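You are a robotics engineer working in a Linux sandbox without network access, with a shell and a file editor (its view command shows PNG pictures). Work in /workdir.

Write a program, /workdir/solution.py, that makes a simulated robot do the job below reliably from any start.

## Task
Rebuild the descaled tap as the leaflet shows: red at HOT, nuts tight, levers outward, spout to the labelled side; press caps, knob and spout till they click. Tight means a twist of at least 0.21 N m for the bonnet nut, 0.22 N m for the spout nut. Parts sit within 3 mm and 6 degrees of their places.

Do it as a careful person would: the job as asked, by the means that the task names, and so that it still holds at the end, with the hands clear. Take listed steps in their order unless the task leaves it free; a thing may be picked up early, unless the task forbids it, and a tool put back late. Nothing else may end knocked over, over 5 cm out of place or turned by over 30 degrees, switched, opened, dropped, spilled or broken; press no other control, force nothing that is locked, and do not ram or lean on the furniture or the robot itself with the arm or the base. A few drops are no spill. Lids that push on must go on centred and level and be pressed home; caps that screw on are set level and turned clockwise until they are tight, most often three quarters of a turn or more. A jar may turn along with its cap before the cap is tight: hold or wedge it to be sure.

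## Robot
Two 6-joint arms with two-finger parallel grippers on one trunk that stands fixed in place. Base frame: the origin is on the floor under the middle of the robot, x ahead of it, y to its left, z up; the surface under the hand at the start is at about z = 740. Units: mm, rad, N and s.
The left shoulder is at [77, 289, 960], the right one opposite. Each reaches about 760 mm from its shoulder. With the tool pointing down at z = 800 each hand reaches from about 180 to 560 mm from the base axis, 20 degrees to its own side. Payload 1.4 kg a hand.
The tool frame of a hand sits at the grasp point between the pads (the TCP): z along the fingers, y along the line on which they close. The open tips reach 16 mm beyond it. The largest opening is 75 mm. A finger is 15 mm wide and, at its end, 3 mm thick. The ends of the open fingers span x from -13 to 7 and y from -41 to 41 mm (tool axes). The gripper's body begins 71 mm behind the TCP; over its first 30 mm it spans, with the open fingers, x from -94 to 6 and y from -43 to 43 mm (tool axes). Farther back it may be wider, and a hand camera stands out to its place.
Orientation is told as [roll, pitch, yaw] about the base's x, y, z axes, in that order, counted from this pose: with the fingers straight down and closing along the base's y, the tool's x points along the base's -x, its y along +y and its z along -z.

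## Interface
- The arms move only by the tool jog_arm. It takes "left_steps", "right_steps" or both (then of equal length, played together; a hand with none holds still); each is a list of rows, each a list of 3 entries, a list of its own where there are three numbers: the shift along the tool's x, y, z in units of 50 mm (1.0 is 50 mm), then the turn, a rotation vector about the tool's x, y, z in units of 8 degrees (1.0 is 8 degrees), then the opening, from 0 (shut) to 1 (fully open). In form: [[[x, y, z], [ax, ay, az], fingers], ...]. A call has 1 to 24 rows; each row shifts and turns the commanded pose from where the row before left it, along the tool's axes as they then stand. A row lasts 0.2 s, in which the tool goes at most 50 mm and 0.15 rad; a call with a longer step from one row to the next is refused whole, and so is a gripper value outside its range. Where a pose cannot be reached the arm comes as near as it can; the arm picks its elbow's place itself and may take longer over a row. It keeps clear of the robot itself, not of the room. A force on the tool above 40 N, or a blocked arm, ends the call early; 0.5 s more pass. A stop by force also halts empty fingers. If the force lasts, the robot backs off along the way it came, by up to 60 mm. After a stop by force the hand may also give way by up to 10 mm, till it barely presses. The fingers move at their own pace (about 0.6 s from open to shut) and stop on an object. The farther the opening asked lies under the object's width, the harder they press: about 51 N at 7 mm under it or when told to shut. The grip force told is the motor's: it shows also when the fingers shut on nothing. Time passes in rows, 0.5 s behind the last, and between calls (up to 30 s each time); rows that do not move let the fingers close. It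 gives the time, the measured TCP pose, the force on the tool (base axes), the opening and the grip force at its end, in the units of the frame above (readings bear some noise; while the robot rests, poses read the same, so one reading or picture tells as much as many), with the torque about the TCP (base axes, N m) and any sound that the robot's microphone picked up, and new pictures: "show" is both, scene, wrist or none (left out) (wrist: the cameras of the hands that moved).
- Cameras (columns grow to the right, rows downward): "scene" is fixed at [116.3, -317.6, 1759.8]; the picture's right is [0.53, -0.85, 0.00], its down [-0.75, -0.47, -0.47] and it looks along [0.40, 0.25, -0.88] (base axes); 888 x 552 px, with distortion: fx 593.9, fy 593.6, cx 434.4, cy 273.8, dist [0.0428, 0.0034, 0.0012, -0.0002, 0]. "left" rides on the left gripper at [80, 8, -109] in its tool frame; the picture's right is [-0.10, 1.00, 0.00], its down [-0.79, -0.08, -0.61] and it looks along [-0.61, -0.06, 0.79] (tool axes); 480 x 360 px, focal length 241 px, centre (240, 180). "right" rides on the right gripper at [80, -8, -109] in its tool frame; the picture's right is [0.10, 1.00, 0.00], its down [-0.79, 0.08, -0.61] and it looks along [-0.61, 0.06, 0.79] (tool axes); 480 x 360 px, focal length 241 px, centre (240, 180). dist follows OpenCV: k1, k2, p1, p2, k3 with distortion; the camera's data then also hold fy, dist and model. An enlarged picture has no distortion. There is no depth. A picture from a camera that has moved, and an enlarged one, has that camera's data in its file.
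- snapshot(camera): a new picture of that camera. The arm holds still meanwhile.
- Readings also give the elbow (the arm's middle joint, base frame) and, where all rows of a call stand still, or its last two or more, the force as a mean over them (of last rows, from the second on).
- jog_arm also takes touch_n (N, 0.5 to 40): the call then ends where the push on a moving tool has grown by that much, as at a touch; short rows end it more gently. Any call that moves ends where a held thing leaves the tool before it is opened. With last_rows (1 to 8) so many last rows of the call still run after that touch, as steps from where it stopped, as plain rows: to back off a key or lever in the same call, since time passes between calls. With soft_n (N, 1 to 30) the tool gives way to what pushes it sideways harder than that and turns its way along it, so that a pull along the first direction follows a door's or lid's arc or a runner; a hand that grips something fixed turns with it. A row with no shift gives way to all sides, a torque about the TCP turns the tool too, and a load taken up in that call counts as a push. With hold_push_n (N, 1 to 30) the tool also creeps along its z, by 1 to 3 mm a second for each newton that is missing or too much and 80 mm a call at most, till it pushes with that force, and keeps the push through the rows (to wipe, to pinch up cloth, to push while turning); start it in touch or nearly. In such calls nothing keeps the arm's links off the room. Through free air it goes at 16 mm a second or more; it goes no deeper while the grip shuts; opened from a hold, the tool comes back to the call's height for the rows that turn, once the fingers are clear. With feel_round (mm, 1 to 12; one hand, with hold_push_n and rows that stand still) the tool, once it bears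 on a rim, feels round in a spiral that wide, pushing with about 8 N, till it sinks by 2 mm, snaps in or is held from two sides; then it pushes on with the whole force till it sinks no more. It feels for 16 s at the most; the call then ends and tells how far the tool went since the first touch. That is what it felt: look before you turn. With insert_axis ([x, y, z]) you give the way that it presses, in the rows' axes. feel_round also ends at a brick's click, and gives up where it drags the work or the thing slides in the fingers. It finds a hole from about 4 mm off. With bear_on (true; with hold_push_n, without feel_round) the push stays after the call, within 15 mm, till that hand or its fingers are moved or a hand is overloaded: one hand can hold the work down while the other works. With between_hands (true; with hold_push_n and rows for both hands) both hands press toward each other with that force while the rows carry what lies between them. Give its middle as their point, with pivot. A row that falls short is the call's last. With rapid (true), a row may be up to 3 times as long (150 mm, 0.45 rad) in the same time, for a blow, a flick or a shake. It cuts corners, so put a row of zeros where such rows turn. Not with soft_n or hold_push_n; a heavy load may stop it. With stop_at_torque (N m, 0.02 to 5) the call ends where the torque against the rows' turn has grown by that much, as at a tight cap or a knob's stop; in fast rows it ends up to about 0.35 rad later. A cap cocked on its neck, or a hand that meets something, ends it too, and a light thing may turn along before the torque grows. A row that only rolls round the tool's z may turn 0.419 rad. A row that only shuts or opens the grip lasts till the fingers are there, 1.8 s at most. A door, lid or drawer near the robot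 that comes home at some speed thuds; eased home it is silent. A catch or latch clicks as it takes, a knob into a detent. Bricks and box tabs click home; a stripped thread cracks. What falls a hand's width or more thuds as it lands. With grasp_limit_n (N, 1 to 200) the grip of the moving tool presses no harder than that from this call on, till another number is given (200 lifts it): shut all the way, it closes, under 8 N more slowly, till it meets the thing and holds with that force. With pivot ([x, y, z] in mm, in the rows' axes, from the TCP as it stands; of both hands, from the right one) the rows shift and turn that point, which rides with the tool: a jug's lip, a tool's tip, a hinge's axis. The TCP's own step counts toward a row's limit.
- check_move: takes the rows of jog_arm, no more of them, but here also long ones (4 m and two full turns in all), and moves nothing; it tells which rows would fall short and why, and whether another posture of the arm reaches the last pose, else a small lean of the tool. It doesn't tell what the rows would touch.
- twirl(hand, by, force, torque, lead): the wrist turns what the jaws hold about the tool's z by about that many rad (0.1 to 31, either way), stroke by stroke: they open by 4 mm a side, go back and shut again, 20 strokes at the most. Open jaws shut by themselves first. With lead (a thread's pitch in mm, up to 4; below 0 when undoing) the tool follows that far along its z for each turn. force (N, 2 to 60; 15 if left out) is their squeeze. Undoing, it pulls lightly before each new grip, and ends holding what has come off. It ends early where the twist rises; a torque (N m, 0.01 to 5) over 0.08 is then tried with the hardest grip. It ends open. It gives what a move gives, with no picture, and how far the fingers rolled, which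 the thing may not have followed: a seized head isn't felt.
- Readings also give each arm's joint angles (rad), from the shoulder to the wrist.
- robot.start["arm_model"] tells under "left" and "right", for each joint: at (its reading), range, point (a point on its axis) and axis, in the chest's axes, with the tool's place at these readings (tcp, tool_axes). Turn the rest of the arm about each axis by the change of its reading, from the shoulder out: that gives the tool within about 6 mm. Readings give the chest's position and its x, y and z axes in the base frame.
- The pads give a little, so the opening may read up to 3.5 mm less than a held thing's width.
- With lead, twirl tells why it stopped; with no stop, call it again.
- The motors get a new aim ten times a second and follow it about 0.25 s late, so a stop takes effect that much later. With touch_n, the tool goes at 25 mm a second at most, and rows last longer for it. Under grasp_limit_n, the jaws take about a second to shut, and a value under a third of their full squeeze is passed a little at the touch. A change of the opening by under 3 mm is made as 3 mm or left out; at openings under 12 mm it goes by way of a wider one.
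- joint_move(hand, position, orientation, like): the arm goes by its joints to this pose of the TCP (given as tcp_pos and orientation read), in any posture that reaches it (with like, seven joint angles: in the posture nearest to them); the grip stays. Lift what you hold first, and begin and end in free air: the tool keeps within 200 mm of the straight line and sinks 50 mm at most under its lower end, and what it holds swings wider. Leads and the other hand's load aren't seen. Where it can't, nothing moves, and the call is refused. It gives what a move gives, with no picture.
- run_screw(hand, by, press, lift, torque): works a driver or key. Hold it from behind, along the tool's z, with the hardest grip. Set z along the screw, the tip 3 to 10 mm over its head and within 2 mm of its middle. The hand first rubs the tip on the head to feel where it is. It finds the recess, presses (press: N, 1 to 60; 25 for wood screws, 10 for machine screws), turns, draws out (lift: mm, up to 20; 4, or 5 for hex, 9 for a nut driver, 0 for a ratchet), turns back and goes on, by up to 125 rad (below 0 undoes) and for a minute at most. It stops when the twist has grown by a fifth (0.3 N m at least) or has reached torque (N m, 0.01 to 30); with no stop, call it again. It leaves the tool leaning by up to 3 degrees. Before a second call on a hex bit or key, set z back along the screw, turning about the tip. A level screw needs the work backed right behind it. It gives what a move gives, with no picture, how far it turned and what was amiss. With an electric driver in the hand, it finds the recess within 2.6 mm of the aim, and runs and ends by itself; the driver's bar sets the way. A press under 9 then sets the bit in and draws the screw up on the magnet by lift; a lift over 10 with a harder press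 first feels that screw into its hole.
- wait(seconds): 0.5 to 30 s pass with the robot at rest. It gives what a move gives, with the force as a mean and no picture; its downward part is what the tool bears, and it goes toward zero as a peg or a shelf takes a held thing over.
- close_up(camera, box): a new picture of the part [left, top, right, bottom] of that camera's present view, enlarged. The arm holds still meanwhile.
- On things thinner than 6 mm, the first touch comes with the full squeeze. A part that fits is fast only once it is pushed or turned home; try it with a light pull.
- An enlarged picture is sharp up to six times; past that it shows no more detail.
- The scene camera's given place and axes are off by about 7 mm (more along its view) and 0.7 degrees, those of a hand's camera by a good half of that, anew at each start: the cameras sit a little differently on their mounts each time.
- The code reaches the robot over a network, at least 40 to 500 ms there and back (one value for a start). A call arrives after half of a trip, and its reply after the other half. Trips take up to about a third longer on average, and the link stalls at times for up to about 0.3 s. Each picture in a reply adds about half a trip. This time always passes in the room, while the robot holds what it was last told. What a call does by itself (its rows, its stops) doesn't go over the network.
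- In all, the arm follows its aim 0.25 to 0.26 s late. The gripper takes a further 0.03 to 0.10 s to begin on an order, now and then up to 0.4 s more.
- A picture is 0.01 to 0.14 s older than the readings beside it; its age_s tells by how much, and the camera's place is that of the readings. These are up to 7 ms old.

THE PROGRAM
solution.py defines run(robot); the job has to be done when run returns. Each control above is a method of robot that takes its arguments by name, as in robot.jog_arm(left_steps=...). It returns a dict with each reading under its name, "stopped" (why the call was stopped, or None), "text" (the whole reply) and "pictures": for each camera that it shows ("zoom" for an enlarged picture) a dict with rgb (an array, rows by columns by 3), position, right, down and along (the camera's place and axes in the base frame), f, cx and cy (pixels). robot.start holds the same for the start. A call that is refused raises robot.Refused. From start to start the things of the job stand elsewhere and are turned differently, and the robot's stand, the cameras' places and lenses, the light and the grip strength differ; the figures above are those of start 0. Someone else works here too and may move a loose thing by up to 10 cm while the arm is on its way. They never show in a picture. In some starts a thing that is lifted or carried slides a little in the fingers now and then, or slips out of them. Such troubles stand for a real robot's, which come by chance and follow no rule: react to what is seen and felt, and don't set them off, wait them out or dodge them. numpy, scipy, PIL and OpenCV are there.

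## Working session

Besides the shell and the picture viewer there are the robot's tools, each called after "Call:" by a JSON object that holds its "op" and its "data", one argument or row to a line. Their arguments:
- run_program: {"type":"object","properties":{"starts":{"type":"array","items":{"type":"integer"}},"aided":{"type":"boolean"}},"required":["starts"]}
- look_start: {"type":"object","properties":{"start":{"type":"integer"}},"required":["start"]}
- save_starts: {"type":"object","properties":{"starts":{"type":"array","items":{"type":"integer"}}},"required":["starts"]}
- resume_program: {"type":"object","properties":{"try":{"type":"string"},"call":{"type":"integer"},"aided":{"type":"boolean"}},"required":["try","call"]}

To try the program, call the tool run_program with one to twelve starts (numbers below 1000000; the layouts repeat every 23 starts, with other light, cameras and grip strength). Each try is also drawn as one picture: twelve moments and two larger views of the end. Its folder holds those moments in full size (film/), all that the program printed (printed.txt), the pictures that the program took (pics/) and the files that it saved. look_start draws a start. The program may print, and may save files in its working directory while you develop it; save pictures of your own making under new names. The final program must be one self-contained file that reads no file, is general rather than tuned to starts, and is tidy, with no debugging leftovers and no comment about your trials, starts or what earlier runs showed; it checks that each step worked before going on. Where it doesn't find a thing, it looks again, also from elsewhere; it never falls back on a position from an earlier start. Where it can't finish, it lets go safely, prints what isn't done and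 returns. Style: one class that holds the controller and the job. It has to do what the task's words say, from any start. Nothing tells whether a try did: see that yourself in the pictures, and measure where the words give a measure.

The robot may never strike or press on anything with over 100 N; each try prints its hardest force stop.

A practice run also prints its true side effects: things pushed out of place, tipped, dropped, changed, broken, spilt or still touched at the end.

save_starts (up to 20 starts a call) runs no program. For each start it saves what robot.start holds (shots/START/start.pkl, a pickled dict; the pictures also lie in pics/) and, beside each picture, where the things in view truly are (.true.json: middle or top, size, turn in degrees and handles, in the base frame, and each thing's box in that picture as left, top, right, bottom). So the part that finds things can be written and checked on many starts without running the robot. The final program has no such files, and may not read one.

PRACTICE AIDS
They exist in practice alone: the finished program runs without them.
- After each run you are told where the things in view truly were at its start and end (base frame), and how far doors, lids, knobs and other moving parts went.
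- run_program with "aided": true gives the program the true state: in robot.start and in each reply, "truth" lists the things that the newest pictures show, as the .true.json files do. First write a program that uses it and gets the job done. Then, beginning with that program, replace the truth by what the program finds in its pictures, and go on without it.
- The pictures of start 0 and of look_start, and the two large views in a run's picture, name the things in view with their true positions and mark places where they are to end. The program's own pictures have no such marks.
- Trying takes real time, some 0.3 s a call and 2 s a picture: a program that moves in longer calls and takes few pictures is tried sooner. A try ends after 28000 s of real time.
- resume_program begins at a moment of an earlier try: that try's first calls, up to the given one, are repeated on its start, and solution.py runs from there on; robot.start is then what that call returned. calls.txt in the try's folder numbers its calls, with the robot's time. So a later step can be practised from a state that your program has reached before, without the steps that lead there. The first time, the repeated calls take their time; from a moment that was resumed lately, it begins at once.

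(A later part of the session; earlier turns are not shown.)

```bash
cd /workdir && cat src/m_motion.py src/n_see.py
```

```text
    # ------------------------------------------------------------------------------------------------------ kinematics

    def make_arm(self, name):
        start = self.robot.start
        model = start['arm_model'][name]
        chest = frame(start['chest position'], np.array(start['chest axes']).T)
        tool = Rotation.from_matrix(np.array(model['tool_axes']).T).as_matrix()
        arm = Record(name=name, side=1 if name == 'left' else -1, at=np.array(model['at'])[JOINTS],
                     limits=np.array(model['range'])[JOINTS], points=apply(chest, np.array(model['point'])[JOINTS]),
                     axes=unit(np.array(model['axis'])[JOINTS] @ chest[:3, :3].T), home=chest @ frame(model['tcp'], tool),
                     base=np.eye(4), zero=np.zeros(6), slack=np.zeros(6), lag=LAG.copy(), kick=KICK.copy(),
                     opening=75.0, sightings=[], fit=np.zeros(18), held=None, in_step=False, post=None,
                     fingers_seen=False)
        arm.q, arm.aim = arm.at.copy(), arm.at.copy()
        self.read(arm, start)
        arm.mount = inverse(arm.reading) @ self.camera_pose(start['pictures'][name])
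        arm.given_mount = arm.mount.copy()
        return arm

    @staticmethod
    def forward(arm, q):
        """The tool's pose and Jacobian at the joint angles q."""
        rotation, shift, points, axes = np.eye(3), np.zeros(3), [], []
        for point, axis, angle in zip(arm.points, arm.axes, q - arm.at):
            points.append(rotation @ point + shift)
            axes.append(rotation @ axis)
            rotation = rotation @ turn(axis * angle)
            shift = points[-1] - rotation @ point
        pose, axes = frame(shift, rotation) @ arm.home, np.array(axes)
        return pose, np.vstack([np.cross(axes, pose[:3, 3] - points).T, axes.T])

    def solve(self, arm, pose, q=None):
        """The joint readings at which the tool truly stands at pose, or None if that is out of reach."""
        goal, weight = inverse(arm.base) @ pose, np.array([1, 1, 1, 200, 200, 200])
        if q is None:
            q = np.array([bearing(goal[:3, 3] - arm.points[0]), 0.8, 1.2, 0.9, 1.57, 0.0])
        q = q + arm.zero
        low, high = arm.limits[:, 0] + 0.06, arm.limits[:, 1] - 0.06
        low[2] = STRAIGHTEST_ELBOW
        for _ in range(25):
            now, jacobian = self.forward(arm, q)
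            error = difference(now, goal) * weight
            if norm(error) < 0.02:
                return q - arm.zero
            step = np.linalg.lstsq(jacobian * weight[:, None], error, rcond=None)[0]
            q = np.clip(q + step / max(1, 2.5 * np.abs(step).max()), low, high)
        return None

    def tool(self, arm, q=None):
        """Where the tool truly is, now or at the joint readings q."""
        return arm.base @ self.forward(arm, arm.zero + (arm.q + arm.slack if q is None else q))[0]

    def jacobian(self, arm, point, q=None):
        """How a point that rides with the tool moves, and how the tool turns, with each joint."""
        pose, jacobian = self.forward(arm, arm.zero + (arm.q if q is None else q))
        jacobian = np.kron(np.eye(2), arm.base[:3, :3]) @ jacobian
        jacobian[:3] += np.cross(jacobian[3:].T, point - (arm.base @ pose)[:3, 3]).T
        return jacobian

    # ---------------------------------------------------------------------------------------------------------- motion

    def read(self, arm, reply):
        rotation = Rotation.from_euler('xyz', reply[arm.name + '_orientation']).as_matrix() @ FINGERS_DOWN
        arm.reading = frame(reply[arm.name + '_tcp_pos'], rotation)
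        arm.width, arm.grip = reply[arm.name + '_width'], reply[arm.name + '_grasp_force']
        arm.force, arm.torque = (np.array(reply[arm.name + key]) for key in ('_contact_force', '_wrist_torque'))
        q = np.array(reply[arm.name + '_joint angles'])[JOINTS]
        pose, jacobian = self.forward(arm, q)
        weight = np.array([3, 3, 3, 1000, 1000, 1000])
        q += np.linalg.lstsq(np.vstack([jacobian * weight[:, None], 1400 * np.eye(6)]),
                             np.r_[difference(pose, arm.reading) * weight, np.zeros(6)], rcond=None)[0]
        arm.slack = np.clip(arm.slack - (q - arm.q), -BACKLASH, BACKLASH)
        arm.q = q

    def call(self, control, **arguments):
        reply = getattr(self.robot, control)(**arguments)
        if 'left_tcp_pos' in reply:
            for arm in self.arms:
                self.read(arm, reply)
        self.heard += reply.get('text', '')
        return reply

    def synchronise(self, arm):
        """Gives the arm an absolute command, so that the aim of its motors is known again."""
        pose = self.forward(arm, arm.q)[0]
        orientation = Rotation.from_matrix(pose[:3, :3] @ FINGERS_DOWN).as_euler('xyz')
        arm.aim = arm.q.copy()
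        self.call('joint_move', hand=arm.name, position=pose[:3, 3].tolist(), orientation=orientation.tolist())
        arm.in_step = True

    def send(self, arm, aims, **options):
        """Plays joint aims as rows.  Returns why the robot stopped, or None."""
        if not arm.in_step:
            self.synchronise(arm)
        rows, row_aims, aim, pose = [], [], arm.aim, self.forward(arm, arm.aim)[0]
        for goal in aims:
            step = difference(pose, self.forward(arm, goal)[0])
            pieces = int(max(norm(step[:3]) / 48, norm(step[3:]) / 0.14)) + 1
            for piece in range(1, pieces + 1):
                row_aims.append(aim + (goal - aim) * piece / pieces)
                after = self.forward(arm, row_aims[-1])[0]
                step = difference(np.eye(4), inverse(pose) @ after)
                rows.append([(step[:3] / 50).tolist(), (step[3:] / (8 * DEG)).tolist(), arm.opening / 75])
                pose = after
            aim = goal
        calls = -(-len(rows) // 24)
        for batch in np.array_split(np.arange(len(rows)), calls):
            reply = self.call('jog_arm', **{arm.name + '_steps': [rows[i] for i in batch]}, **options)
            arm.aim = row_aims[batch[-1]]
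            if reply['stopped']:
                arm.aim, arm.in_step = arm.q.copy(), False
                return reply['stopped']
        return None

    @staticmethod
    def led(arm, q, travel):
        """The aim that brings the joints to q against their friction when they move the way of travel."""
        middle, half = arm.lag.mean(0), (arm.lag[0] - arm.lag[1]) / 2
        return q + middle + half * np.clip(travel / 0.001, -1, 1)

    def follow(self, arm, path, **options):
        """Moves along a path of joint readings, and learns from its end how far each joint trails its aim."""
        path = np.array(path)
        travel = np.diff(np.vstack([arm.q, path]), axis=0)
        aims = [self.led(arm, q, way) for q, way in zip(path, travel)]
        before = arm.q
        stopped = self.send(arm, aims + aims[-1:], **options)
        if not stopped:
            for j in np.flatnonzero((np.abs(travel[-1]) > 0.002) & ((arm.q - before) * np.sign(travel[-1]) > 0.03)):
                way = int(travel[-1, j] < 0)
                arm.lag[way, j] += 0.5 * np.clip(arm.aim[j] - arm.q[j] - arm.lag[way, j], -0.015, 0.015)
        return stopped

    def line(self, arm, start, end, stride, q):
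        """Joint readings along a straight line between two poses of the tool."""
        step = difference(start, end)
        count = int(max(norm(step[:3]), 250 * norm(step[3:])) / stride) + 1
        path = []
        for i in range(1, count + 1):
            found = self.solve(arm, motion(step * i / count, start[:3, 3]) @ start, path[-1] if path else q)
            if found is not None:
                path.append(found)
            elif i == count:
                raise Setback('a pose is out of reach')
        return path

    def move(self, arm, pose, stride=20, **options):
        return self.follow(arm, self.line(arm, self.tool(arm), pose, stride, arm.q), **options)

    def loaded(self, arm, q, force, point):
        """The aim at which the tool, held up at q, pushes straight down at a point with that force."""
        bend = self.jacobian(arm, point, q)[:3].T @ (-force * UP) / STIFFNESS
        return self.led(arm, q, bend) + bend

    def set_fingers(self, arm, opening, **options):
        arm.opening = opening
        self.send(arm, [arm.aim] * 3, **options)

    def pulse(self, arm, step):
        """Moves the joints by a few mrad each with one short kick, as they would stick and jump under a steady aim."""
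        joints, sign = np.arange(6), np.sign(step) * (np.abs(step) > 0.0006)
        way, rest = (step < 0).astype(int), self.led(arm, arm.q, 0 * step)
        size = np.minimum(np.abs(step), LONGEST_PULSE)
        kick = sign * ((arm.lag[0] - arm.lag[1]) / 2 + arm.kick[way, joints] + size / PULSE_YIELD)
        before, after = arm.q, rest + sign * size
        self.send(arm, [rest, rest, rest + kick, after, after])
        gone = sign * (arm.q - before)
        change = np.where(gone < 0.0004, np.maximum(size, 0.0012), 0.6 * (size - gone)) / PULSE_YIELD
        arm.kick[way, joints] += np.abs(sign) * np.clip(change, -0.008, 0.008)

    def settle(self, arm, pose, tolerance=(0.7, 0.7, 0.7), angle=1.0 * DEG, point=None, tries=25):
        """Brings a point of the tool (else the TCP) to within tolerance of its place at pose."""
        point = np.zeros(3) if point is None else point
        scale = np.r_[tolerance, [angle] * 3]
        for _ in range(tries):
            now = self.tool(arm) @ frame(point)
            error = difference(now, pose @ frame(point)) / scale
            if np.abs(error).max() < 1:
                return True
            jacobian = self.jacobian(arm, now[:3, 3]) / scale[:, None]
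            self.pulse(arm, self.best_step(jacobian, error))
        return False

    @staticmethod
    def best_step(jacobian, error):
        """The joint step that is likely to leave the least error, given that every joint that moves also scatters."""
        best, least = None, np.inf
        reach = np.linalg.norm(jacobian, axis=0)
        for choice in range(1, 64):
            used = np.array([choice >> j & 1 for j in range(6)], bool)
            step = np.zeros(6)
            step[used] = np.linalg.lstsq(np.vstack([jacobian[:, used], np.diag(0.25 * reach[used])]),
                                         np.r_[error, np.zeros(used.sum())], rcond=None)[0]
            if np.abs(step[used]).min() < 0.0006:
                continue
            cost = norm(error - jacobian @ step) ** 2 + norm(reach * np.hypot(0.25 * step, SCATTER * used)) ** 2
            if cost < least:
                best, least = step, cost
        return np.zeros(6) if best is None else best

    # ---------------------------------------------------------------------------------------------------------- seeing

    @staticmethod
    def make_view(picture, pose):
        rgb = picture['rgb']
        if 'dist' in picture:
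            given, plain = (np.array([[picture['f'], 0, picture['cx'] - 0.5], [0, fy, picture['cy'] - 0.5], [0, 0, 1]])
                            for fy in (picture.get('fy', picture['f']), picture['f']))
            rgb = cv2.undistort(rgb, given, np.array(picture['dist'], float), None, plain)
        image = cv2.GaussianBlur(rgb.astype('f'), (0, 0), 0.8)
        image = (130 * ((image + 8) / (np.median(image) + 8)) ** 0.7).astype('f')
        noise = float(np.percentile(np.linalg.norm(cv2.Sobel(image, cv2.CV_32F, 1, 0) / 8, axis=2), 45))
        return Record(rgb=rgb, image=image, noise=noise, pose=pose, f=picture['f'], maps={}, grain=1.0,
                      centre=np.array([picture['cx'], picture['cy']]) - 0.5)

    def camera(self, arm):
        return self.scene_camera if arm is None else self.tool(arm) @ arm.mount

    def look(self, arm=None, at=None, span=0.0):
        """A picture from a hand's camera, or the scene's: all of it, or span mm round a point."""
        name = arm.name if arm else 'scene'
        if at is None:
            return self.make_view(self.call('snapshot', camera=name)['pictures'][name], self.camera(arm))
        lens = self.robot.start['pictures'][name]
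        size = np.array(lens['rgb'].shape[1::-1])
        whole = Record(pose=self.camera(arm), f=lens['f'], centre=np.array([lens['cx'], lens['cy']]))
        half = size * np.clip(span * pixels_per_mm(whole, at) / size[1], 1 / 6, 1) / 2
        middle = np.clip(project(whole, at), half, size - half)
        box = np.round(np.r_[middle - half, middle + half]).astype(int).tolist()
        view = self.make_view(self.call('close_up', camera=name, box=box)['pictures']['zoom'], whole.pose)
        view.grain = np.sqrt(view.f / lens['f'])
        return view

    def grippers(self):
        return [Record(pose=self.tool(arm), solids=fingers(arm.width)) for arm in self.arms]

    def locate_camera(self, view, rough):
        """Corrects a view's pose by the tap in its picture.  Returns the information gained, or None."""
        pivot, before, others = apply(view.pose, [0, 0, 150]), view.pose, self.grippers() + self.bodies()[1:]
        edges = outline(view, [self.tap], others)
        if len(edges) < 60:
            return None
        spread, starts, best = np.array([3, 3, 3, 0.015, 0.015, 0.015]) * (6 if rough else 2), [], (0.5, before, None)
        steps = both_ways(1, 12 * DEG if rough else 3 * DEG, 0.6 * DEG).ravel()
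        turns = np.stack(np.meshgrid(steps, steps, steps[len(steps) // 4:-len(steps) // 4:3]), -1).reshape(-1, 3)
        motions = np.tile(np.eye(4), (len(turns), 1, 1))
        motions[:, :3, :3] = Rotation.from_rotvec(turns @ before[:3, :3].T).as_matrix()
        for depth in (0, -15, 15, -30, 30) if rough else (0,):
            motions[:, :3, 3] = before[:3, 3] - motions[:, :3, :3] @ (before[:3, 3] + depth * before[:3, 2])
            starts.append(motions[rate(view, edges[::3], motions, 2.5).argmax()].copy())
        for moved in starts:
            view.pose = before
            view.pose = inverse(align([(view, edges)], pivot, spread, (8, 6, 4), moved)[0]) @ before
            moved, information, share = align([(view, outline(view, [self.tap], others))], pivot, spread, (3, 2, 1.5))
            if share > best[0]:
                best = share, inverse(moved) @ view.pose, information
        view.pose = best[1]
        print('    tap seen %.2f' % best[0], difference(before @ frame([0, 0, 150]), view.pose @ frame([0, 0, 150]))[:3])  # DEV
        return best[2]

    @staticmethod
    def locate_fingers(arm, views):
        """Corrects the mount of a hand's camera by where its fingertips show.  Returns whether they did."""
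        sights = [(Record(**{**vars(view), 'pose': arm.given_mount}), fingertips(arm.width)) for view in views]
        motions = shifts(*(both_ways(axis, 10, 1.0) for axis in np.eye(3)))
        moved = motions[sum(rate(view, edges, motions, 1.5) for view, edges in sights).argmax()]
        moved, _, share = align(sights, np.array([0, 0, 10.0]), [4, 4, 4, 0.003, 0.003, 0.003], (3, 2, 1.5), moved)
        if share > 0.55:
            arm.given_mount = inverse(moved) @ arm.given_mount
            arm.mount = arm.given_mount.copy()
        return share > 0.55

    def calibrate(self, arm, view, information):
        """Adds a sighting of the tap, and refits the arm's base, joint zeros and camera to all of them."""
        root = np.linalg.cholesky(np.linalg.inv(np.linalg.inv(information) + np.diag(np.square(MODEL_ERROR)))).T
        arm.sightings = arm.sightings[:8] + arm.sightings[8:][-15:] + [(arm.q + arm.slack, view.pose, root)]
        ahead = frame([0, 0, 150])

        def adopt(x):
            arm.zero, arm.base = x[:6], motion(x[6:12], arm.points[0])
            arm.mount = motion(x[12:], np.zeros(3)) @ arm.given_mount

        def misfit(scaled):
            adopt(scaled * CALIBRATION_SPREAD)
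            return np.concatenate([scaled] + [root @ difference(self.tool(arm, q) @ arm.mount @ ahead, seen @ ahead)
                                              for q, seen, root in arm.sightings])

        arm.fit = least_squares(misfit, arm.fit, loss='soft_l1', f_scale=2.0, max_nfev=8).x
        adopt(arm.fit * CALIBRATION_SPREAD)
```

```bash
cd /workdir && cat src/p_plan.py src/p_survey.py
```

```text
    # -------------------------------------------------------------------------------------------------------- planning

    def bodies(self, without=None):
        """All that stands on the table."""
        fixtures = [body for body in (self.tap, self.rack) if body]
        return fixtures + [part for part in self.parts if part is not without and part.state in ('loose', 'fitted')]

    def obstacles(self, without=None):
        return np.vstack([np.zeros(3)] + [skin(body) for body in self.bodies(without)])

    def gap(self, pose, obstacles, narrow, wide):
        """How near the hand at a pose comes to the obstacles or, with its camera, to the table."""
        near = obstacles[np.abs(obstacles[:, :2] - pose[:2, 3]).max(1) < 230]
        return min(gripper_gap(apply(inverse(pose), near), narrow, wide),
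                   apply(pose, CAMERA_BODY)[2] - CAMERA_RADIUS - TABLE)

    def raised(self, arm, pose, height):
        """The pose at a greater height; drawn toward the shoulder or leaning more, if the reach calls for that."""
        pose = shifted(pose, max(height - pose[2, 3], 0) * UP)
        inward = unit((arm.points[0] - pose[:3, 3]) * [1, 1, 0])
        for amount in range(30):
            for pull, lean in (8, 0), (0, 2 * DEG), (8, 2 * DEG):
                eased = motion(amount * np.r_[pull * inward, lean * np.cross(UP, inward)], pose[:3, 3]) @ pose
                if self.solve(arm, eased) is not None:
                    return eased
        raise Setback('a pose is out of reach')

    def travel(self, arm, goal):
        """Goes up, across and down to a pose, just high enough to clear everything."""
        start, obstacles = self.tool(arm), self.obstacles()
        tree = cKDTree(obstacles)
        load = skin(Record(pose=arm.held.grip, solids=arm.held.solids))[::3] if arm.held else FINGERTIP[None]

        def clear(q):
            pose = self.tool(arm, q)
            points = apply(pose, load)
            return min(self.gap(pose, obstacles, 0, max(arm.width, arm.opening)), points[:, 2].min() - TABLE,
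                       tree.query(points, distance_upper_bound=50)[0].min()) > TRAVEL_GAP

        for height in max(start[2, 3], goal[2, 3]) + np.arange(0, 330, 20):
            first, last = self.raised(arm, start, height), self.raised(arm, goal, height)
            rise = self.line(arm, start, first, 18, arm.q)
            over = self.solve(arm, last)
            across = np.linspace(rise[-1], over, int(np.abs(over - rise[-1]).max() / 0.06) + 2)
            if all(clear(q) for q in across):
                break
        self.expect(self.follow(arm, [*rise, *across, *self.line(arm, last, goal, 18, over)]))

    @staticmethod
    def expect(stopped):
        if stopped:
            raise Setback(f'the arm stopped: {stopped}')

    def park(self, arm):
        """Takes an arm out of the scene camera's view."""
        if arm.post != 'parked':
            arm.post = None
            self.travel(arm, frame([230, arm.side * 500, TABLE + 250], leaning(0, arm.side * 0.8)))
            arm.post = 'parked'

    def stand_by(self, arm):
        """Takes an arm to where it leaves room for the other one and watches the tap from the side."""
        if arm.post != 'watching':
            arm.post = None
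            self.set_fingers(arm, 75)
            self.travel(arm, shifted(frame(self.tap.pose[:3, 3], leaning(30 * DEG, -arm.side * 55 * DEG)),
                                     [-165, arm.side * 235, 215]))
            arm.post = 'watching'

    @staticmethod
    def grip_pose(part, pose, tilt, yaw):
        """The tool's pose when it holds a part that stands at pose."""
        short = 6 * max(0.0, 1 - tilt / (45 * DEG)) * np.array([np.cos(yaw), np.sin(yaw), 0])
        return frame(apply(pose, part.kind.hold) - short, leaning(tilt, yaw)) @ frame(-FINGERTIP)

    def grips(self, part, pose, seated=False):
        """The ways to hold a part at a pose, by the name of the grip: for each the cost, the arm and the tool's pose.
        A part can be carried from one pose to another with a grip of the same name."""
        point, obstacles = apply(pose, part.kind.hold), self.obstacles(part)
        aside = np.linalg.norm(obstacles[:, :2] - point[:2], axis=1)
        obstacles = obstacles[(aside > 27) | ((aside > 14) & (obstacles[:, 2] > point[2]))]
        screwed, keyed = seated and 'nut' in part.name, part.kind.period > np.pi
        lifts = (0, 25, part.kind.gates[0] - part.kind.seat + 25 if seated else 50)
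        found = {}
        for arm in [self.right] if screwed else self.arms:
            heading = bearing(point - arm.points[0])
            if norm((point - arm.points[0])[:2]) > 720:
                continue
            if part.kind.period and not screwed:
                yaws = bearing(pose[:3, 0]) + part.kind.headings
            else:
                yaws = heading + np.arange(-75, 76, 15) * DEG
            for tilt in TILTS:
                for index, yaw in enumerate(yaws):
                    swing = wrap(yaw - heading - screwed * STROKE / 2)
                    grip = self.grip_pose(part, pose, tilt, yaw)
                    poses = [shifted(grip, lift * UP) for lift in lifts] + [spin(-STROKE, point) @ grip] * screwed
                    cost = np.inf if abs(swing) > 2 else self.strain(arm, poses, obstacles, part.kind.width)
                    cost += swing ** 2 + (tilt / (30 * DEG) - 0.5) ** 2
                    name = arm.name, tilt, index if keyed else 0
                    if cost < found.get(name, (np.inf,))[0]:
                        found[name] = cost, arm, grip
        return found

    def strain(self, arm, poses, obstacles, width):
        """How awkward it is for an arm to work at these poses."""
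        q, elbow, room = None, np.inf, np.inf
        for pose in poses:
            q = self.solve(arm, pose, q)
            if q is None:
                return np.inf
            elbow, room = min(elbow, q[2]), min(room, (np.minimum(q - arm.limits[:, 0], arm.limits[:, 1] - q)).min())
        gap = min(self.gap(pose, obstacles, width, width + SPREAD) for pose in poses)
        if gap < 1 or elbow < STRAIGHTEST_ELBOW + 0.08 or room < 0.15:
            return np.inf
        return (max(0.0, 12 - gap) / 4) ** 2 + (max(0.0, 0.95 - elbow) / 0.25) ** 2 + (max(0.0, 0.4 - room) / 0.2) ** 2

    @staticmethod
    def best_carry(taking, leaving):
        """The cheapest grip that suits two poses: its cost, the arm, and the tool's pose at each."""
        carries = [(taking[name][0] + leaving[name][0], *taking[name][1:], leaving[name][2])
                   for name in taking if name in leaving]
        return min(carries, key=lambda carry: carry[0], default=(np.inf,))

    def free_spots(self, part):
        """Places in front of the tap where a part can be put down, the roomiest first."""
        obstacles = self.obstacles(part)
        tree = cKDTree(obstacles[obstacles[:, 2] < TABLE + 200, :2])
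        spots = np.array([[x, y, 0] for x in range(-150, -99, 15) for y in range(-90, 181, 15)]) + self.tap.pose[:3, 3]
        room = np.minimum(tree.query(spots[:, :2])[0], 75) - 0.05 * np.abs(spots[:, 1])
        chosen = []
        for spot in spots[np.argsort(-room)]:
            if len(chosen) < 3 and all(norm(spot - other) > 40 for other in chosen):
                chosen.append(spot)
        return chosen, tree

    def plan(self, part):
        """How to take a part to its seat or, if one grip cannot do that, to a stop on the table.
        Returns the arm, the tool's pose at both ends, and the part's pose at the stop or None."""
        taking, seating = self.grips(part, part.pose), self.grips(part, part.seat, True)
        cost, *best = self.best_carry(taking, seating)
        best.append(None)
        if cost > RELAY_COST:
            spots, tree = self.free_spots(part)
            for spot in spots:
                for yaw in np.arange(0, part.kind.period or 0.1, 15 * DEG):
                    stop = frame(spot, turn(yaw * UP))
                    if tree.query(skin(Record(pose=stop, solids=part.solids))[:, :2])[0].min() > 15:
                        resting = self.grips(part, stop)
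                        first, second = self.best_carry(taking, resting), self.best_carry(resting, seating)
                        if first[0] + second[0] + RELAY_COST < cost:
                            cost, best = first[0] + second[0] + RELAY_COST, [*first[1:], stop]
        if cost == np.inf:
            raise Setback('no grip reaches it')
        return best

    # --------------------------------------------------------------------------------------------------------- finding

    def overlook(self, arm, point, back=100, swing=0.0):
        """Takes a hand high over the table, to where its camera looks down on a point."""
        offset = (point - arm.points[0]) * [1, 1, 0]
        yaw = bearing(offset) + swing
        position = point - min(back, norm(offset) - 250) * np.array([np.cos(yaw), np.sin(yaw), 0])
        arm.post, arm.opening = None, 75
        self.travel(arm, self.raised(arm, frame([*position[:2], TABLE + OVERHEAD], leaning(12 * DEG, yaw)), 0))

    def find_fixture(self, arm, solids, turns):
        """Looks for a large thing all over the work area, then checks it close up.  Returns it as a body, or None."""
        view, others, leads = self.look(arm), self.grippers() + self.bodies()[:1], []
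        level, grid = [9, 9, 0.01, 1e-4, 1e-4, 0.05], shifts(both_ways(AHEAD, 130, 4), both_ways(LEFT, 80, 4))
        for y in range(-300, 301, 150):
            body = Record(pose=frame([520, y, TABLE]), solids=solids)
            body.pose = search([view], body, grid, turns, 2, others)[1]
            share = refine([view], body, np.zeros(3), level, others)
            whole = len(outline(view, [body], others)) / len(outline(view, [body], margin=-9999))
            if not self.tap or norm(body.pose[:2, 3] - self.tap.pose[:2, 3]) > 170:
                leads.append((share * min(1.0, whole / 0.6), body))
        for _, body in sorted(leads, key=lambda lead: -lead[0])[:2]:
            view = self.look(arm, body.pose[:3, 3] + 30 * UP, 280)
            refine([view], body, np.zeros(3), level, others)
            share = refine([view], Record(**vars(body)), np.zeros(3), [9, 9, 9, 0.02, 0.02, 0.02], others)
            print('    fixture', np.array([f[0] for f in leads]), body.pose[:3, 3], round(bearing(body.pose[:3, 0]) / DEG, 1), '%.2f' % share)  # DEV
            if share > 0.58:
                return body
        return None

    def find_tap(self):
        for arm in self.arms:
            self.park(arm)
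        for arm in None, self.right, self.left:
            if arm:
                self.overlook(arm, np.array([520.0, 0, TABLE]), 200)
            self.tap = self.find_fixture(arm, tap_solids(), both_ways(1, 25 * DEG, 3 * DEG).ravel())
            if arm:
                self.park(arm)
            if self.tap:
                return
        raise Setback('the tap cannot be found')

    def sight_tap(self, arm):
        """Calibrates an arm by one more picture of the tap.  Returns the view, or None."""
        view = self.look(arm)
        if not arm.fingers_seen:
            arm.fingers_seen = self.locate_fingers(arm, [view])
            view.pose = self.camera(arm)
        information = self.locate_camera(view, len(arm.sightings) < 2)
        if information is None:
            return None
        self.calibrate(arm, view, information)
        return view

    def calibrate_from_above(self, arm):
        """Also reads which side is HOT, from the colours of the labels."""
        self.park(self.other(arm))
        for back, swing in (190, 0), (130, 25), (230, -20), (150, -10), (210, 15):
            if len(arm.sightings) < 3:
                self.overlook(arm, self.tap.pose[:3, 3], back, swing * DEG)
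                view = self.sight_tap(arm)
                for side in (1, -1) if view else ():
                    label = segment([-58, side * 58, 11.5], [-58, side * 94, 11.5])[:, :3]
                    self.hot_side += side * warmth(view, apply(self.tap.pose, np.vstack([label, label + 10 * UP])))
        if len(arm.sightings) < 2 or not arm.fingers_seen:
            raise Setback(f'the {arm.name} hand cannot make out the tap')

    def calibrate_close_by(self, arm):
        self.stand_by(self.other(arm))
        centre, obstacles = self.tap.pose[:3, 3], self.obstacles()
        for tilt, swing, back, height in (10, 20, 90, 130), (20, -20, 70, 120), (30, 0, 50, 110), (15, 15, 130, 100):
            yaw = bearing(centre - arm.points[0]) + swing * DEG
            back = max(back, norm((centre - arm.points[0])[:2]) - 450 - 2 * tilt)
            pose = frame(centre + [-back * np.cos(yaw), -back * np.sin(yaw), height], leaning(tilt * DEG, yaw))
            if self.solve(arm, pose) is not None and self.gap(pose, obstacles, 0, 75) > TRAVEL_GAP:
                arm.post = None
                self.travel(arm, pose)
                self.sight_tap(arm)

    def scan(self, view, name, places):
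        """Where a kind of part may stand in a view, near any of the places.  Returns (quality, colour, pose) for each."""
        kind, solids, others = KINDS[name], SHAPES[name], self.grippers() + self.bodies()[:2]
        racked, grid, found = name in RACKED, level_grid(22.5, 1.5), []
        leads = [search([view], Record(pose=frame(place), solids=solids[:1]), grid, [0], 2, others[3:] * racked)
                 for place in places if in_picture(view, project(view, place + 38 * racked * UP), -10)]
        for score, pose in sorted(leads, key=lambda lead: -lead[0])[:4]:
            if score < 0.18:
                break
            body = Record(pose=pose, solids=solids)
            if kind.period:
                body.pose = search([view], body, level_grid(3, 1.5), np.arange(0, kind.period, 6 * DEG), 2, others)[1]
            lean = 0.02 if name in ('rod', 'spout') else 0.003
            share = refine([view], body, np.zeros(3), [5, 5, 2, lean, lean, 0.1 if kind.period else 1e-4], others)
            edges = outline(view, [body], others)
            if len(edges) < max(20, 0.75 * len(outline(view, [body], others[3:] * racked, -9999))):
                continue
            quality = share + rate(view, edges, np.eye(4)[None], 1)[0]
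            if name == 'cartridge':
                red = warmth(view, apply(body.pose, np.outer(np.arange(24, 33), UP))) > 0.3
                found.append((quality, 'red' if red else 'blue', body.pose))
                continue
            seen = tint(view, body, others)
            for colour in ('red', 'blue') if name == 'cap' else (None,):
                found.append((quality - max(0.0, norm(seen - TINTS.get((name, colour), seen)) - 0.35), colour, body.pose))
        return found

    def adopt(self, candidates):
        """Gives the lost parts the best of the (quality, colour, pose, name) that stand on a free place."""
        for quality, colour, pose, name in sorted(candidates, key=lambda candidate: -candidate[0]):
            lost = [part for part in self.parts if (part.name, part.colour, part.state) == (name, colour, 'lost')]
            if quality < (0.8 if name in RACKED else 1.15) or not lost:
                continue
            taken = np.vstack([skin(body) for body in self.bodies() if not (name in RACKED and body is self.rack)])
            taken = taken[taken[:, 2] < TABLE + 55]
            if name in RACKED and abs(apply(inverse(self.rack.pose), pose[:3, 3])[0]) > 10:
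                continue
            if np.linalg.norm(taken[:, :2] - pose[:2, 3], axis=1).min() > max(KINDS[name].width / 2 - 2, 8):
                lost[0].pose, lost[0].state = pose, 'loose'
                print('    found', name, colour or '', pose[:3, 3].round(1), round(bearing(pose[:3, 0]) / DEG), '%.2f' % quality)  # DEV

    def lost_names(self, racked):
        return sorted({part.name for part in self.parts if part.state == 'lost' and (part.name in RACKED) == racked})

    def nearer_arm(self, point):
        """The arm that is to look at a point, with the other one out of its way."""
        arm = self.left if point[1] > -40 else self.right
        self.park(self.other(arm))
        return arm

    def survey_rack(self, swing):
        self.rack = None
        for y in 200, -200:
            if not self.rack:
                point = np.array([550.0, y, TABLE])
                arm = self.nearer_arm(point)
                self.overlook(arm, point, 200, swing)
                self.rack = self.find_fixture(arm, rack_solids(), np.arange(-90, 90, 4) * DEG)
        if not self.rack:
            return
        self.overlook(arm, self.rack.pose[:3, 3], 230, swing)
        views = [self.look(arm, apply(self.rack.pose, point), span)
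                 for point, span in (((0, 0, 80), 330), ((0, 55, 50), 150), ((0, -55, 50), 150))]
        refine(views, self.rack, np.zeros(3), [4, 4, 1.5, 0.002, 0.002, 0.02], self.grippers())
        self.adopt([(*entry, name) for view in views for name in self.lost_names(True) for entry in
                    self.scan(view, name, apply(self.rack.pose, both_ways(LEFT, 90, 45) + RACKED[name] * UP))])

    def survey_table(self, swing, near=None):
        """Looks over the table tile by tile for the lost parts; outward from a place, if one is given."""
        tiles = [np.array([x, y, TABLE]) for row, y in enumerate(range(310, -501, -135))
                 for x in (395, 525, 655)[::(-1) ** row]]
        if near is not None:
            tiles = [np.array([*near[:2], TABLE])] + sorted(tiles, key=lambda tile: norm(tile - near))
        candidates = []
        for tile in tiles:
            arm = self.nearer_arm(tile)
            self.overlook(arm, tile, 100, swing)
            view, places = self.look(arm, tile, 200), level_grid(90, 45)[:, :3, 3] + tile
            candidates += [(*entry, name) for name in self.lost_names(False) for entry in self.scan(view, name, places)]
            if near is not None:
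                self.adopt([candidate for candidate in candidates if candidate[0] > 1.35])
                if not self.lost_names(False):
                    return
        self.adopt(candidates)

    def find_lost(self, near=None):
        for swing in 0, 0.4, -0.4:
            if self.lost_names(True):
                self.survey_rack(swing)
            if self.lost_names(False):
                self.survey_table(swing, near)
```

```bash
cd /workdir && cat src/q_handle.py src/r_job.py exp/lib.py exp/e4.py exp/m.py dev/harness.py dev/mk.sh dev/nv.py dev/lg.py
```

```text
    # ------------------------------------------------------------------------------------------------------- measuring

    @staticmethod
    def extent(part):
        """The middle of what is looked at on a part, in its own frame, and the span that shows it."""
        if part.name in ('rod', 'spout'):
            return part.kind.hold, 70.0
        points = skin(Record(pose=np.eye(4), solids=part.solids))
        return (points.min(0) + points.max(0)) / 2, norm(np.ptp(points, axis=0)) + 22

    def match(self, views, part, grid, turns, spread, others):
        """Finds a part in the views among the shifts and turns, and fits it.  Returns the matched share."""
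        middle = self.extent(part)[0]
        blur = max(1.5, 0.4 * pixels_per_mm(views[0], apply(part.pose, middle)))
        part.pose = search(views, part, grid, turns, blur, others)[1]
        share = refine(views, part, middle, spread, others)
        self.note('match', views, [part], others, share)  # DEV
        return share

    def sight_loose(self, arm, part, reach):
        """Measures a standing part with a hand's camera.  Returns whether it is within reach mm of where it was."""
        middle, span = self.extent(part)
        before, others = part.pose, self.grippers() + self.bodies(part)
        view = self.look(arm, apply(before, middle), span + 2 * reach)
        turns = both_ways(1, min(part.kind.period / 2, reach * DEG), 4 * DEG).ravel()
        lean = 0.02 if part.name in ('rod', 'spout') else 0.001
        spread = [5, 5, 0.2 * reach, lean, lean, 0.1 if part.kind.period else 1e-4]
        if self.match([view], part, level_grid(reach, 0.8), turns, spread, others) > 0.55:
            return True
        part.pose = before
        return False

    def register(self, view, at, others):
        """Corrects the pose of an enlarged view by the tap as it is built so far."""
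        fixed = [self.tap] + [part for part in self.parts if part.state == 'fitted']
        edges = outline(view, fixed, others)
        if len(edges) < 30:
            return 0.0
        motions = shifts(both_ways(view.pose[:3, 0], 6, 0.4), both_ways(view.pose[:3, 1], 6, 0.4))
        moved = motions[rate(view, edges, motions, max(1.5, 0.3 * pixels_per_mm(view, at))).argmax()]
        moved, _, share = align([(view, edges)], at, [3, 3, 3, 0.004, 0.004, 0.004], (4, 3, 2, 1.5), moved)
        view.pose = inverse(moved) @ view.pose
        self.note('register', [view], fixed, others, share)  # DEV
        return share

    def sight_held(self, arm, reach):
        """Measures, from both hands, where the held part is over the tap.  Returns whether it was seen."""
        part, tool = arm.held, self.tool(arm)
        part.pose = tool @ part.grip
        at = part.pose[:3, 3] + (0 if part.name == 'spout' else min(self.extent(part)[0][2], 20) - 10) * UP
        span = float(np.clip(2 * part.kind.width, 70, 100))
        views = [self.look(eye, at, span) for eye in (arm, self.other(arm))]
        for view in views:
            self.register(view, at, self.grippers() + [part])
        seen_tool = views[0].pose @ inverse(arm.mount)
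        part.pose = seen_tool @ part.grip
        motions = shifts(*(both_ways(axis, min(reach, limit), 0.5) for axis, limit in zip(tool[:3, :3].T, (10, 2, 10))))
        others = [Record(pose=seen_tool, solids=fingers(arm.width))] + self.bodies()
        share = self.match(views, part, motions, [0], [2, 2, 2, 0.02, 0.02, 0.05 if part.kind.period else 1e-4], others)
        print('    held', 'cam', difference(tool, seen_tool)[:3], 'grip change', difference(seen_tool @ part.grip, part.pose) * [1, 1, 1, 57, 57, 57], '%.2f' % share)  # DEV
        if share >= 0.45:
            part.grip = inverse(seen_tool) @ part.pose
        part.pose = seen_tool @ part.grip
        return share >= 0.45

    def other(self, arm):
        return self.left if arm is self.right else self.right

    # -------------------------------------------------------------------------------------------------------- handling

    def take(self, arm, part, grip):
        """Takes a part with the tool at grip, following the part to where it is seen."""
        relative = inverse(part.pose) @ grip
        self.stand_by(self.other(arm))
        arm.post, arm.in_step = None, False
        arm.opening = min(75, part.kind.width + SPREAD)
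        self.travel(arm, shifted(grip, 40 * UP))
        for height, reach in (40, 16), (14, 5), (3, 3):
            if height < 40:
                self.expect(self.move(arm, shifted(part.pose @ relative, height * UP), 6))
            if not self.sight_loose(arm, part, reach):
                part.state = 'lost'
                raise Setback('it is not where it was')
            print('    take', height, part.pose[:3, 3], difference(part.pose @ relative, self.tool(arm)) * [1, 1, 1, 57, 57, 57])  # DEV
        self.settle(arm, part.pose @ relative, (1.0, 1.0, 0.6), point=FINGERTIP)
        print('    settled', difference(part.pose @ relative, self.tool(arm)) * [1, 1, 1, 57, 57, 57])  # DEV
        self.set_fingers(arm, 0, grasp_limit_n=part.kind.squeeze)
        print('    width', arm.width, arm.grip)  # DEV
        if not -6 < arm.width - part.kind.width < 3:
            raise Setback('the fingers missed it')
        part.grip = inverse(self.tool(arm)) @ part.pose
        part.grip[1, 3] -= apply(part.grip, part.kind.hold)[1]
        part.state, arm.held = 'held', part
        self.expect(self.move(arm, shifted(self.tool(arm), 40 * UP), 6))

    def carrying(self, arm, pose, grip):
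        """The tool's pose that brings the held part to a pose; a round part is turned to suit the planned grip."""
        part = arm.held
        tool = pose @ inverse(part.grip)
        if part.kind.period < np.pi:
            tool = spin(bearing(grip[:3, 1]) - bearing(tool[:3, 1]), pose[:3, 3]) @ tool
        return tool

    def let_go(self, arm, pose, state):
        part = arm.held
        self.send(arm, [self.led(arm, arm.q, np.zeros(6))])
        self.set_fingers(arm, min(75, part.kind.width + SPREAD))
        part.pose, part.state, arm.held = pose, state, None
        self.expect(self.move(arm, shifted(self.tool(arm), 35 * UP), 7))

    def press(self, arm, tool, force, point):
        """Pushes the tool down toward a pose, with a force to spare when it is there."""
        aim = self.loaded(arm, self.solve(arm, tool, arm.q), force, point)
        self.expect(self.send(arm, [*np.linspace(arm.aim, aim, int(force / 3) + 3)[1:], aim, aim]))

    def put_down(self, arm, stop, grip):
        tool = self.carrying(arm, stop, grip)
        self.travel(arm, shifted(tool, 25 * UP))
        self.expect(self.move(arm, shifted(tool, 4 * UP), 6))
        self.press(arm, shifted(tool, -1 * UP), 0.5, stop[:3, 3])
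        pose = self.tool(arm) @ arm.held.grip
        self.let_go(arm, frame([*pose[:2, 3], TABLE], turn(bearing(pose[:3, 0]) * UP)), 'loose')

    def over_seat(self, part, height):
        return shifted(part.seat, (height - part.kind.seat) * UP)

    def line_up(self, arm, grip, gate, nudge=np.zeros(3)):
        """Brings the held part to just over a gate, so that a dip of the shoulder takes it straight in."""
        part = arm.held
        for attempt in range(7):
            if not self.sight_held(arm, 3 if attempt else 6):
                raise Setback('it cannot be seen in the hand')
            dip = self.jacobian(arm, part.pose[:3, 3])[:3, 1]
            goal = shifted(self.over_seat(part, gate), nudge + (HOVER + 1) * dip / dip[2] - UP)
            seen_tool = part.pose @ inverse(part.grip)
            step = difference(part.pose, self.carrying(arm, goal, seen_tool) @ part.grip)
            print('    line_up', gate, step * [1, 1, 1, 57, 57, 57])  # DEV
            if norm(step[:2]) < 0.55 + 0.08 * attempt and abs(step[2]) < 1.3 and norm(step[3:]) < 2 * DEG:
                break
            tool = motion(step, (self.tool(arm) @ part.grip)[:3, 3]) @ self.tool(arm)
            if norm(step[:3]) > 9 or norm(step[3:]) > 3 * DEG:
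                self.expect(self.move(arm, shifted(tool, 2 * UP), 5))
            self.settle(arm, tool, (0.45, 0.45, 0.9), 1.3 * DEG, part.grip[:3, 3], 8)
        return part.pose[2, 3] - TABLE - gate

    def dip(self, arm, depth):
        """Lowers the tool with the shoulder alone, as the other joints then keep still.  Returns how far it sank."""
        before, shoulder = self.tool(arm), np.eye(6)[1]
        angle = depth / -self.jacobian(arm, before[:3, 3])[2, 1]
        aims = [self.led(arm, arm.q + share * angle * shoulder, shoulder) for share in (0.2, 0.4, 0.6, 0.8, 1, 1)]
        self.expect(self.send(arm, aims))
        return before[2, 3] - self.tool(arm)[2, 3]

    def insert(self, arm, grip):
        """Takes the held part through its gates.  Returns the tool's pose at which the part would be seated."""
        part = arm.held
        self.travel(arm, self.carrying(arm, self.over_seat(part, part.kind.gates[0] + 12), grip))
        for gate in part.kind.gates:
            height = self.line_up(arm, grip, gate)
            offset = part.pose[:3, 3] - (self.tool(arm) @ part.grip)[:3, 3]
            sunk = self.dip(arm, height + 8) - height
            print('    gate', gate, 'sunk', round(sunk, 1), arm.force)  # DEV
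        return shifted(self.carrying(arm, part.seat, self.tool(arm)), -offset)

    # ------------------------------------------------------------------------------------------------------------ the job

    def prepare(self):
        self.find_tap()
        for arm in self.right, self.left:
            self.calibrate_from_above(arm)
        self.hot_side = 1 if self.hot_side >= 0 else -1
        self.find_lost()
        for arm in self.left, self.right:
            self.calibrate_close_by(arm)

    def seat(self, name, post):
        side = post * self.hot_side
        place = [GUIDE if name in ('rod', 'knob') else 0, side * SIDE_POST, KINDS[name].seat]
        return self.tap.pose @ frame(place, turn((np.pi if name == 'spout' else side * np.pi / 2) * UP))

    def choose(self, name, colour, seat):
        """Of the loose parts of a kind, the one that is easiest to take to a seat."""
        parts = [part for part in self.parts if (part.name, part.colour, part.state) == (name, colour, 'loose')]
        if not parts:
            raise Setback('it cannot be found')
        seating = self.grips(parts[0], seat, True)
        part = min(parts, key=lambda part: (self.best_carry(self.grips(part, part.pose), seating)[0], part.pose[0, 3]))
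        part.seat = seat
        return part
def slim(v): return Record(**{k:x for k,x in vars(v).items() if k not in('image','maps')})
NOTES=[]
def _note(self,tag,views,bodies,others,share):
    for v in views:
        k=len(NOTES); e=outline(v,bodies,others)
        NOTES.append(dict(k=k,tag=tag,n=self.robot.n,name=getattr(bodies[-1],'name','tap'),share=share,view=slim(v),edges=e.astype('f'),poses=[(getattr(x,'name','tap'),x.pose.copy()) for x in bodies],
            arms=[(self.tool(a),a.width) for a in self.arms]))
TapBuilder.note=_note; OUT['notes']=NOTES
def save(b,tag):
    st=dict(arms=[{k:v for k,v in vars(a).items() if k!='held'} for a in b.arms],held=[None if a.held is None else [p is a.held for p in b.parts].index(True) for a in b.arms],
      parts=[{k:v for k,v in vars(p).items() if k not in('solids','kind')} for p in b.parts],tap=b.tap.pose,rack=b.rack.pose,
      rest={k:v for k,v in vars(b).items() if k not in('robot','arms','left','right','parts','tap','rack')},start={k:v for k,v in b.robot.start.items()})
    pickle.dump(st,open('ck_%s.pkl'%tag,'wb')); print('== checkpoint',tag,'call',b.robot.n,'t',b.robot.last['t'])
def restore(spy,path):
    st=pickle.load(open(path,'rb')); now=spy.start; spy.start=st['start']; b=TapBuilder(spy); vars(b).update(st['rest']); b.tap=Record(pose=st['tap'],solids=tap_solids()); b.rack=Record(pose=st['rack'],solids=rack_solids())
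    b.parts=[Record(**p,solids=SHAPES[p['name']],kind=KINDS[p['name']]) for p in st['parts']]
    for p in b.parts:
        if p.seat is not None:
            p.seat=p.seat.copy(); p.seat[2,3]=TABLE+p.kind.seat
            if p.state=='fitted': p.pose=p.seat
    for a,d,h in zip(b.arms,st['arms'],st['held']): vars(a).update(d); a.held=None if h is None else b.parts[h]
    if 'left_tcp_pos' in now:
        for a in b.arms: b.read(a,now)
    return b
def bring(b,name,colour,post):
    for k in range(6):
        p=b.choose(name,colour,b.seat(name,post)); a,g1,g2,stop=b.plan(p); print('##',p.name,post,a.name,'relay' if stop is not None else '','tilt',round(np.arccos(-g1[2,2])/DEG))
        try: b.take(a,p,g1)
        except Setback as e:
            print(e)
            if p.state!='lost': raise
            b.find_lost(p.pose[:3,3]); continue
        if stop is None: return a,p,g2
        b.put_down(a,stop,g2)
def fit_simple(b,step):
    a,p,g2=bring(b,*step)
    seated=b.insert(a,g2)
    if p.name!='washer':
        b.move(a,shifted(seated,1*UP),4); print('    left',difference(seated,b.tool(a))*[1,1,1,57,57,57],a.force)
        b.press(a,seated,3,p.seat[:3,3]); print('    pressed',difference(seated,b.tool(a))*[1,1,1,57,57,57],a.force)
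    b.let_go(a,p.seat,'fitted'); check(b,a,p)
def check(b,a,p):
    at=apply(p.seat,b.extent(p)[0]); p.state='loose'
    V=[b.look(e,at,80) for e in (a,b.other(a))]
    for v in V: b.register(v,at,b.grippers()+[p])
    if p.name!='washer':
        s=b.match(V,p,shifts(np.outer(np.arange(-8,32,.5),UP)),[0],[1,1,2,.02,.02,.05 if p.kind.period else 1e-4],b.grippers()+b.bodies(p)); print('    check',difference(p.seat,p.pose)*[1,1,1,57,57,57],'%.2f'%s)
    p.state='fitted'; p.pose=p.seat
def main(spy):
    b=TapBuilder(spy); b.prepare(); print('hot',b.hot_side)
    save(b,'cal')
    for i,step in enumerate(STEPS[:8]):
        fit_simple(b,step); save(b,str(i))

import pickle, time, traceback, os
np.set_printoptions(precision=2,suppress=True,linewidth=200)
class Spy:
    def __init__(s,robot): s.r=robot; s.start=robot.start; s.Refused=robot.Refused; s.log=[]; s.n=0; s.tag=None; s.last=robot.start
    def __getattr__(s,name):
        def f(**k):
            r=getattr(s.r,name)(**k); s.n+=1
            if 'left_tcp_pos' in r: s.last=r
            ex=[l for l in r.get('text','').split('\n') if l and not l.startswith(('left_','right_','chest','t:')) and 'joints allow' not in l and l!='taken' and 'of its own' not in l and 'pics/' not in l and 'picture' not in l.lower()]
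            if ex or r.get('stopped'): print('   [%d]'%s.n,name,r.get('stopped') or '',ex)
            s.log.append(dict(n=s.n,name=name,args=k,tag=s.tag,reply={a:b for a,b in r.items() if a!='pictures'}))
            return r
        return f
OUT={}
def run(robot):
    spy=Spy(robot); t0=time.time()
    try: main(spy)
    except Exception: traceback.print_exc(file=__import__('sys').stdout)
    finally:
        pickle.dump(dict(start={k:v for k,v in robot.start.items()},log=spy.log,out=OUT),open('log.pkl','wb')); print('calls',spy.n,'sim t',spy.last['t'],'real',round(time.time()-t0),'cpu',round(time.process_time()))
#!/bin/bash
# usage: mk.sh experiment.py   (no argument: final program)
cd /workdir
cat src/*.py > dev/core.py
if [ -n "$1" ]; then cat dev/core.py dev/harness.py "$@" > solution.py; else cat dev/core.py > solution.py; fi
python3 -m py_compile solution.py
from viz import *
import sys
L=pickle.load(open(sys.argv[1]+'/log.pkl','rb')); N=L['out']['notes']
if len(sys.argv)==2: print(' '.join('%d:%s/%s/%.2f'%(n['k'],n['tag'][0],n['name'][:4],n['share']) for n in N)); sys.exit()
ks=[]
for a in sys.argv[2].split(','):
    ks+=list(range(int(a.split(':')[0]),int(a.split(':')[1]))) if ':' in a else [int(a)]
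plain='p' in sys.argv[3:]; sc=[float(x) for x in sys.argv[3:] if x[0] in '01']; sc=sc[0] if sc else .8
ims=[over(N[k]['view'],[] if plain else [N[k]['edges']],k=sc*480/N[k]['view'].rgb.shape[1],flip=N[k]['view'].rgb.shape[1]!=888,text='%d n%d %s %s %.2f'%(N[k]['k'],N[k]['n'],N[k]['tag'],N[k]['name'],N[k]['share'])) for k in ks]
mosaic(ims,'m1.png',max(1,int(1560/(480*sc))))
from viz import *
import sys
L=pickle.load(open(sys.argv[1]+'/log.pkl','rb')); a,z=map(int,sys.argv[2].split(':')); h=sys.argv[3] if len(sys.argv)>3 else 'right'
q0=None
for e in L['log']:
    r=e['reply']
    if a<=e['n']<=z and h+'_tcp_pos' in r and e['name']!='close_up':
        q=np.array(r[h+'_joint angles'])[JOINTS]; 
        print(e['n'],e['name'][:4],len(e['args'].get(h+'_steps',[])),np.array(r[h+'_tcp_pos']).round(1),(np.array(r[h+'_orientation'])/DEG).round(1),'dq',None if q0 is None else ((q-q0)*1000).round().astype(int),'w',r[h+'_width'],r[h+'_grasp_force'],'F',np.array(r[h+'_contact_force']).round().astype(int),'Tz',r[h+'_wrist_torque'][2]); q0=q
```

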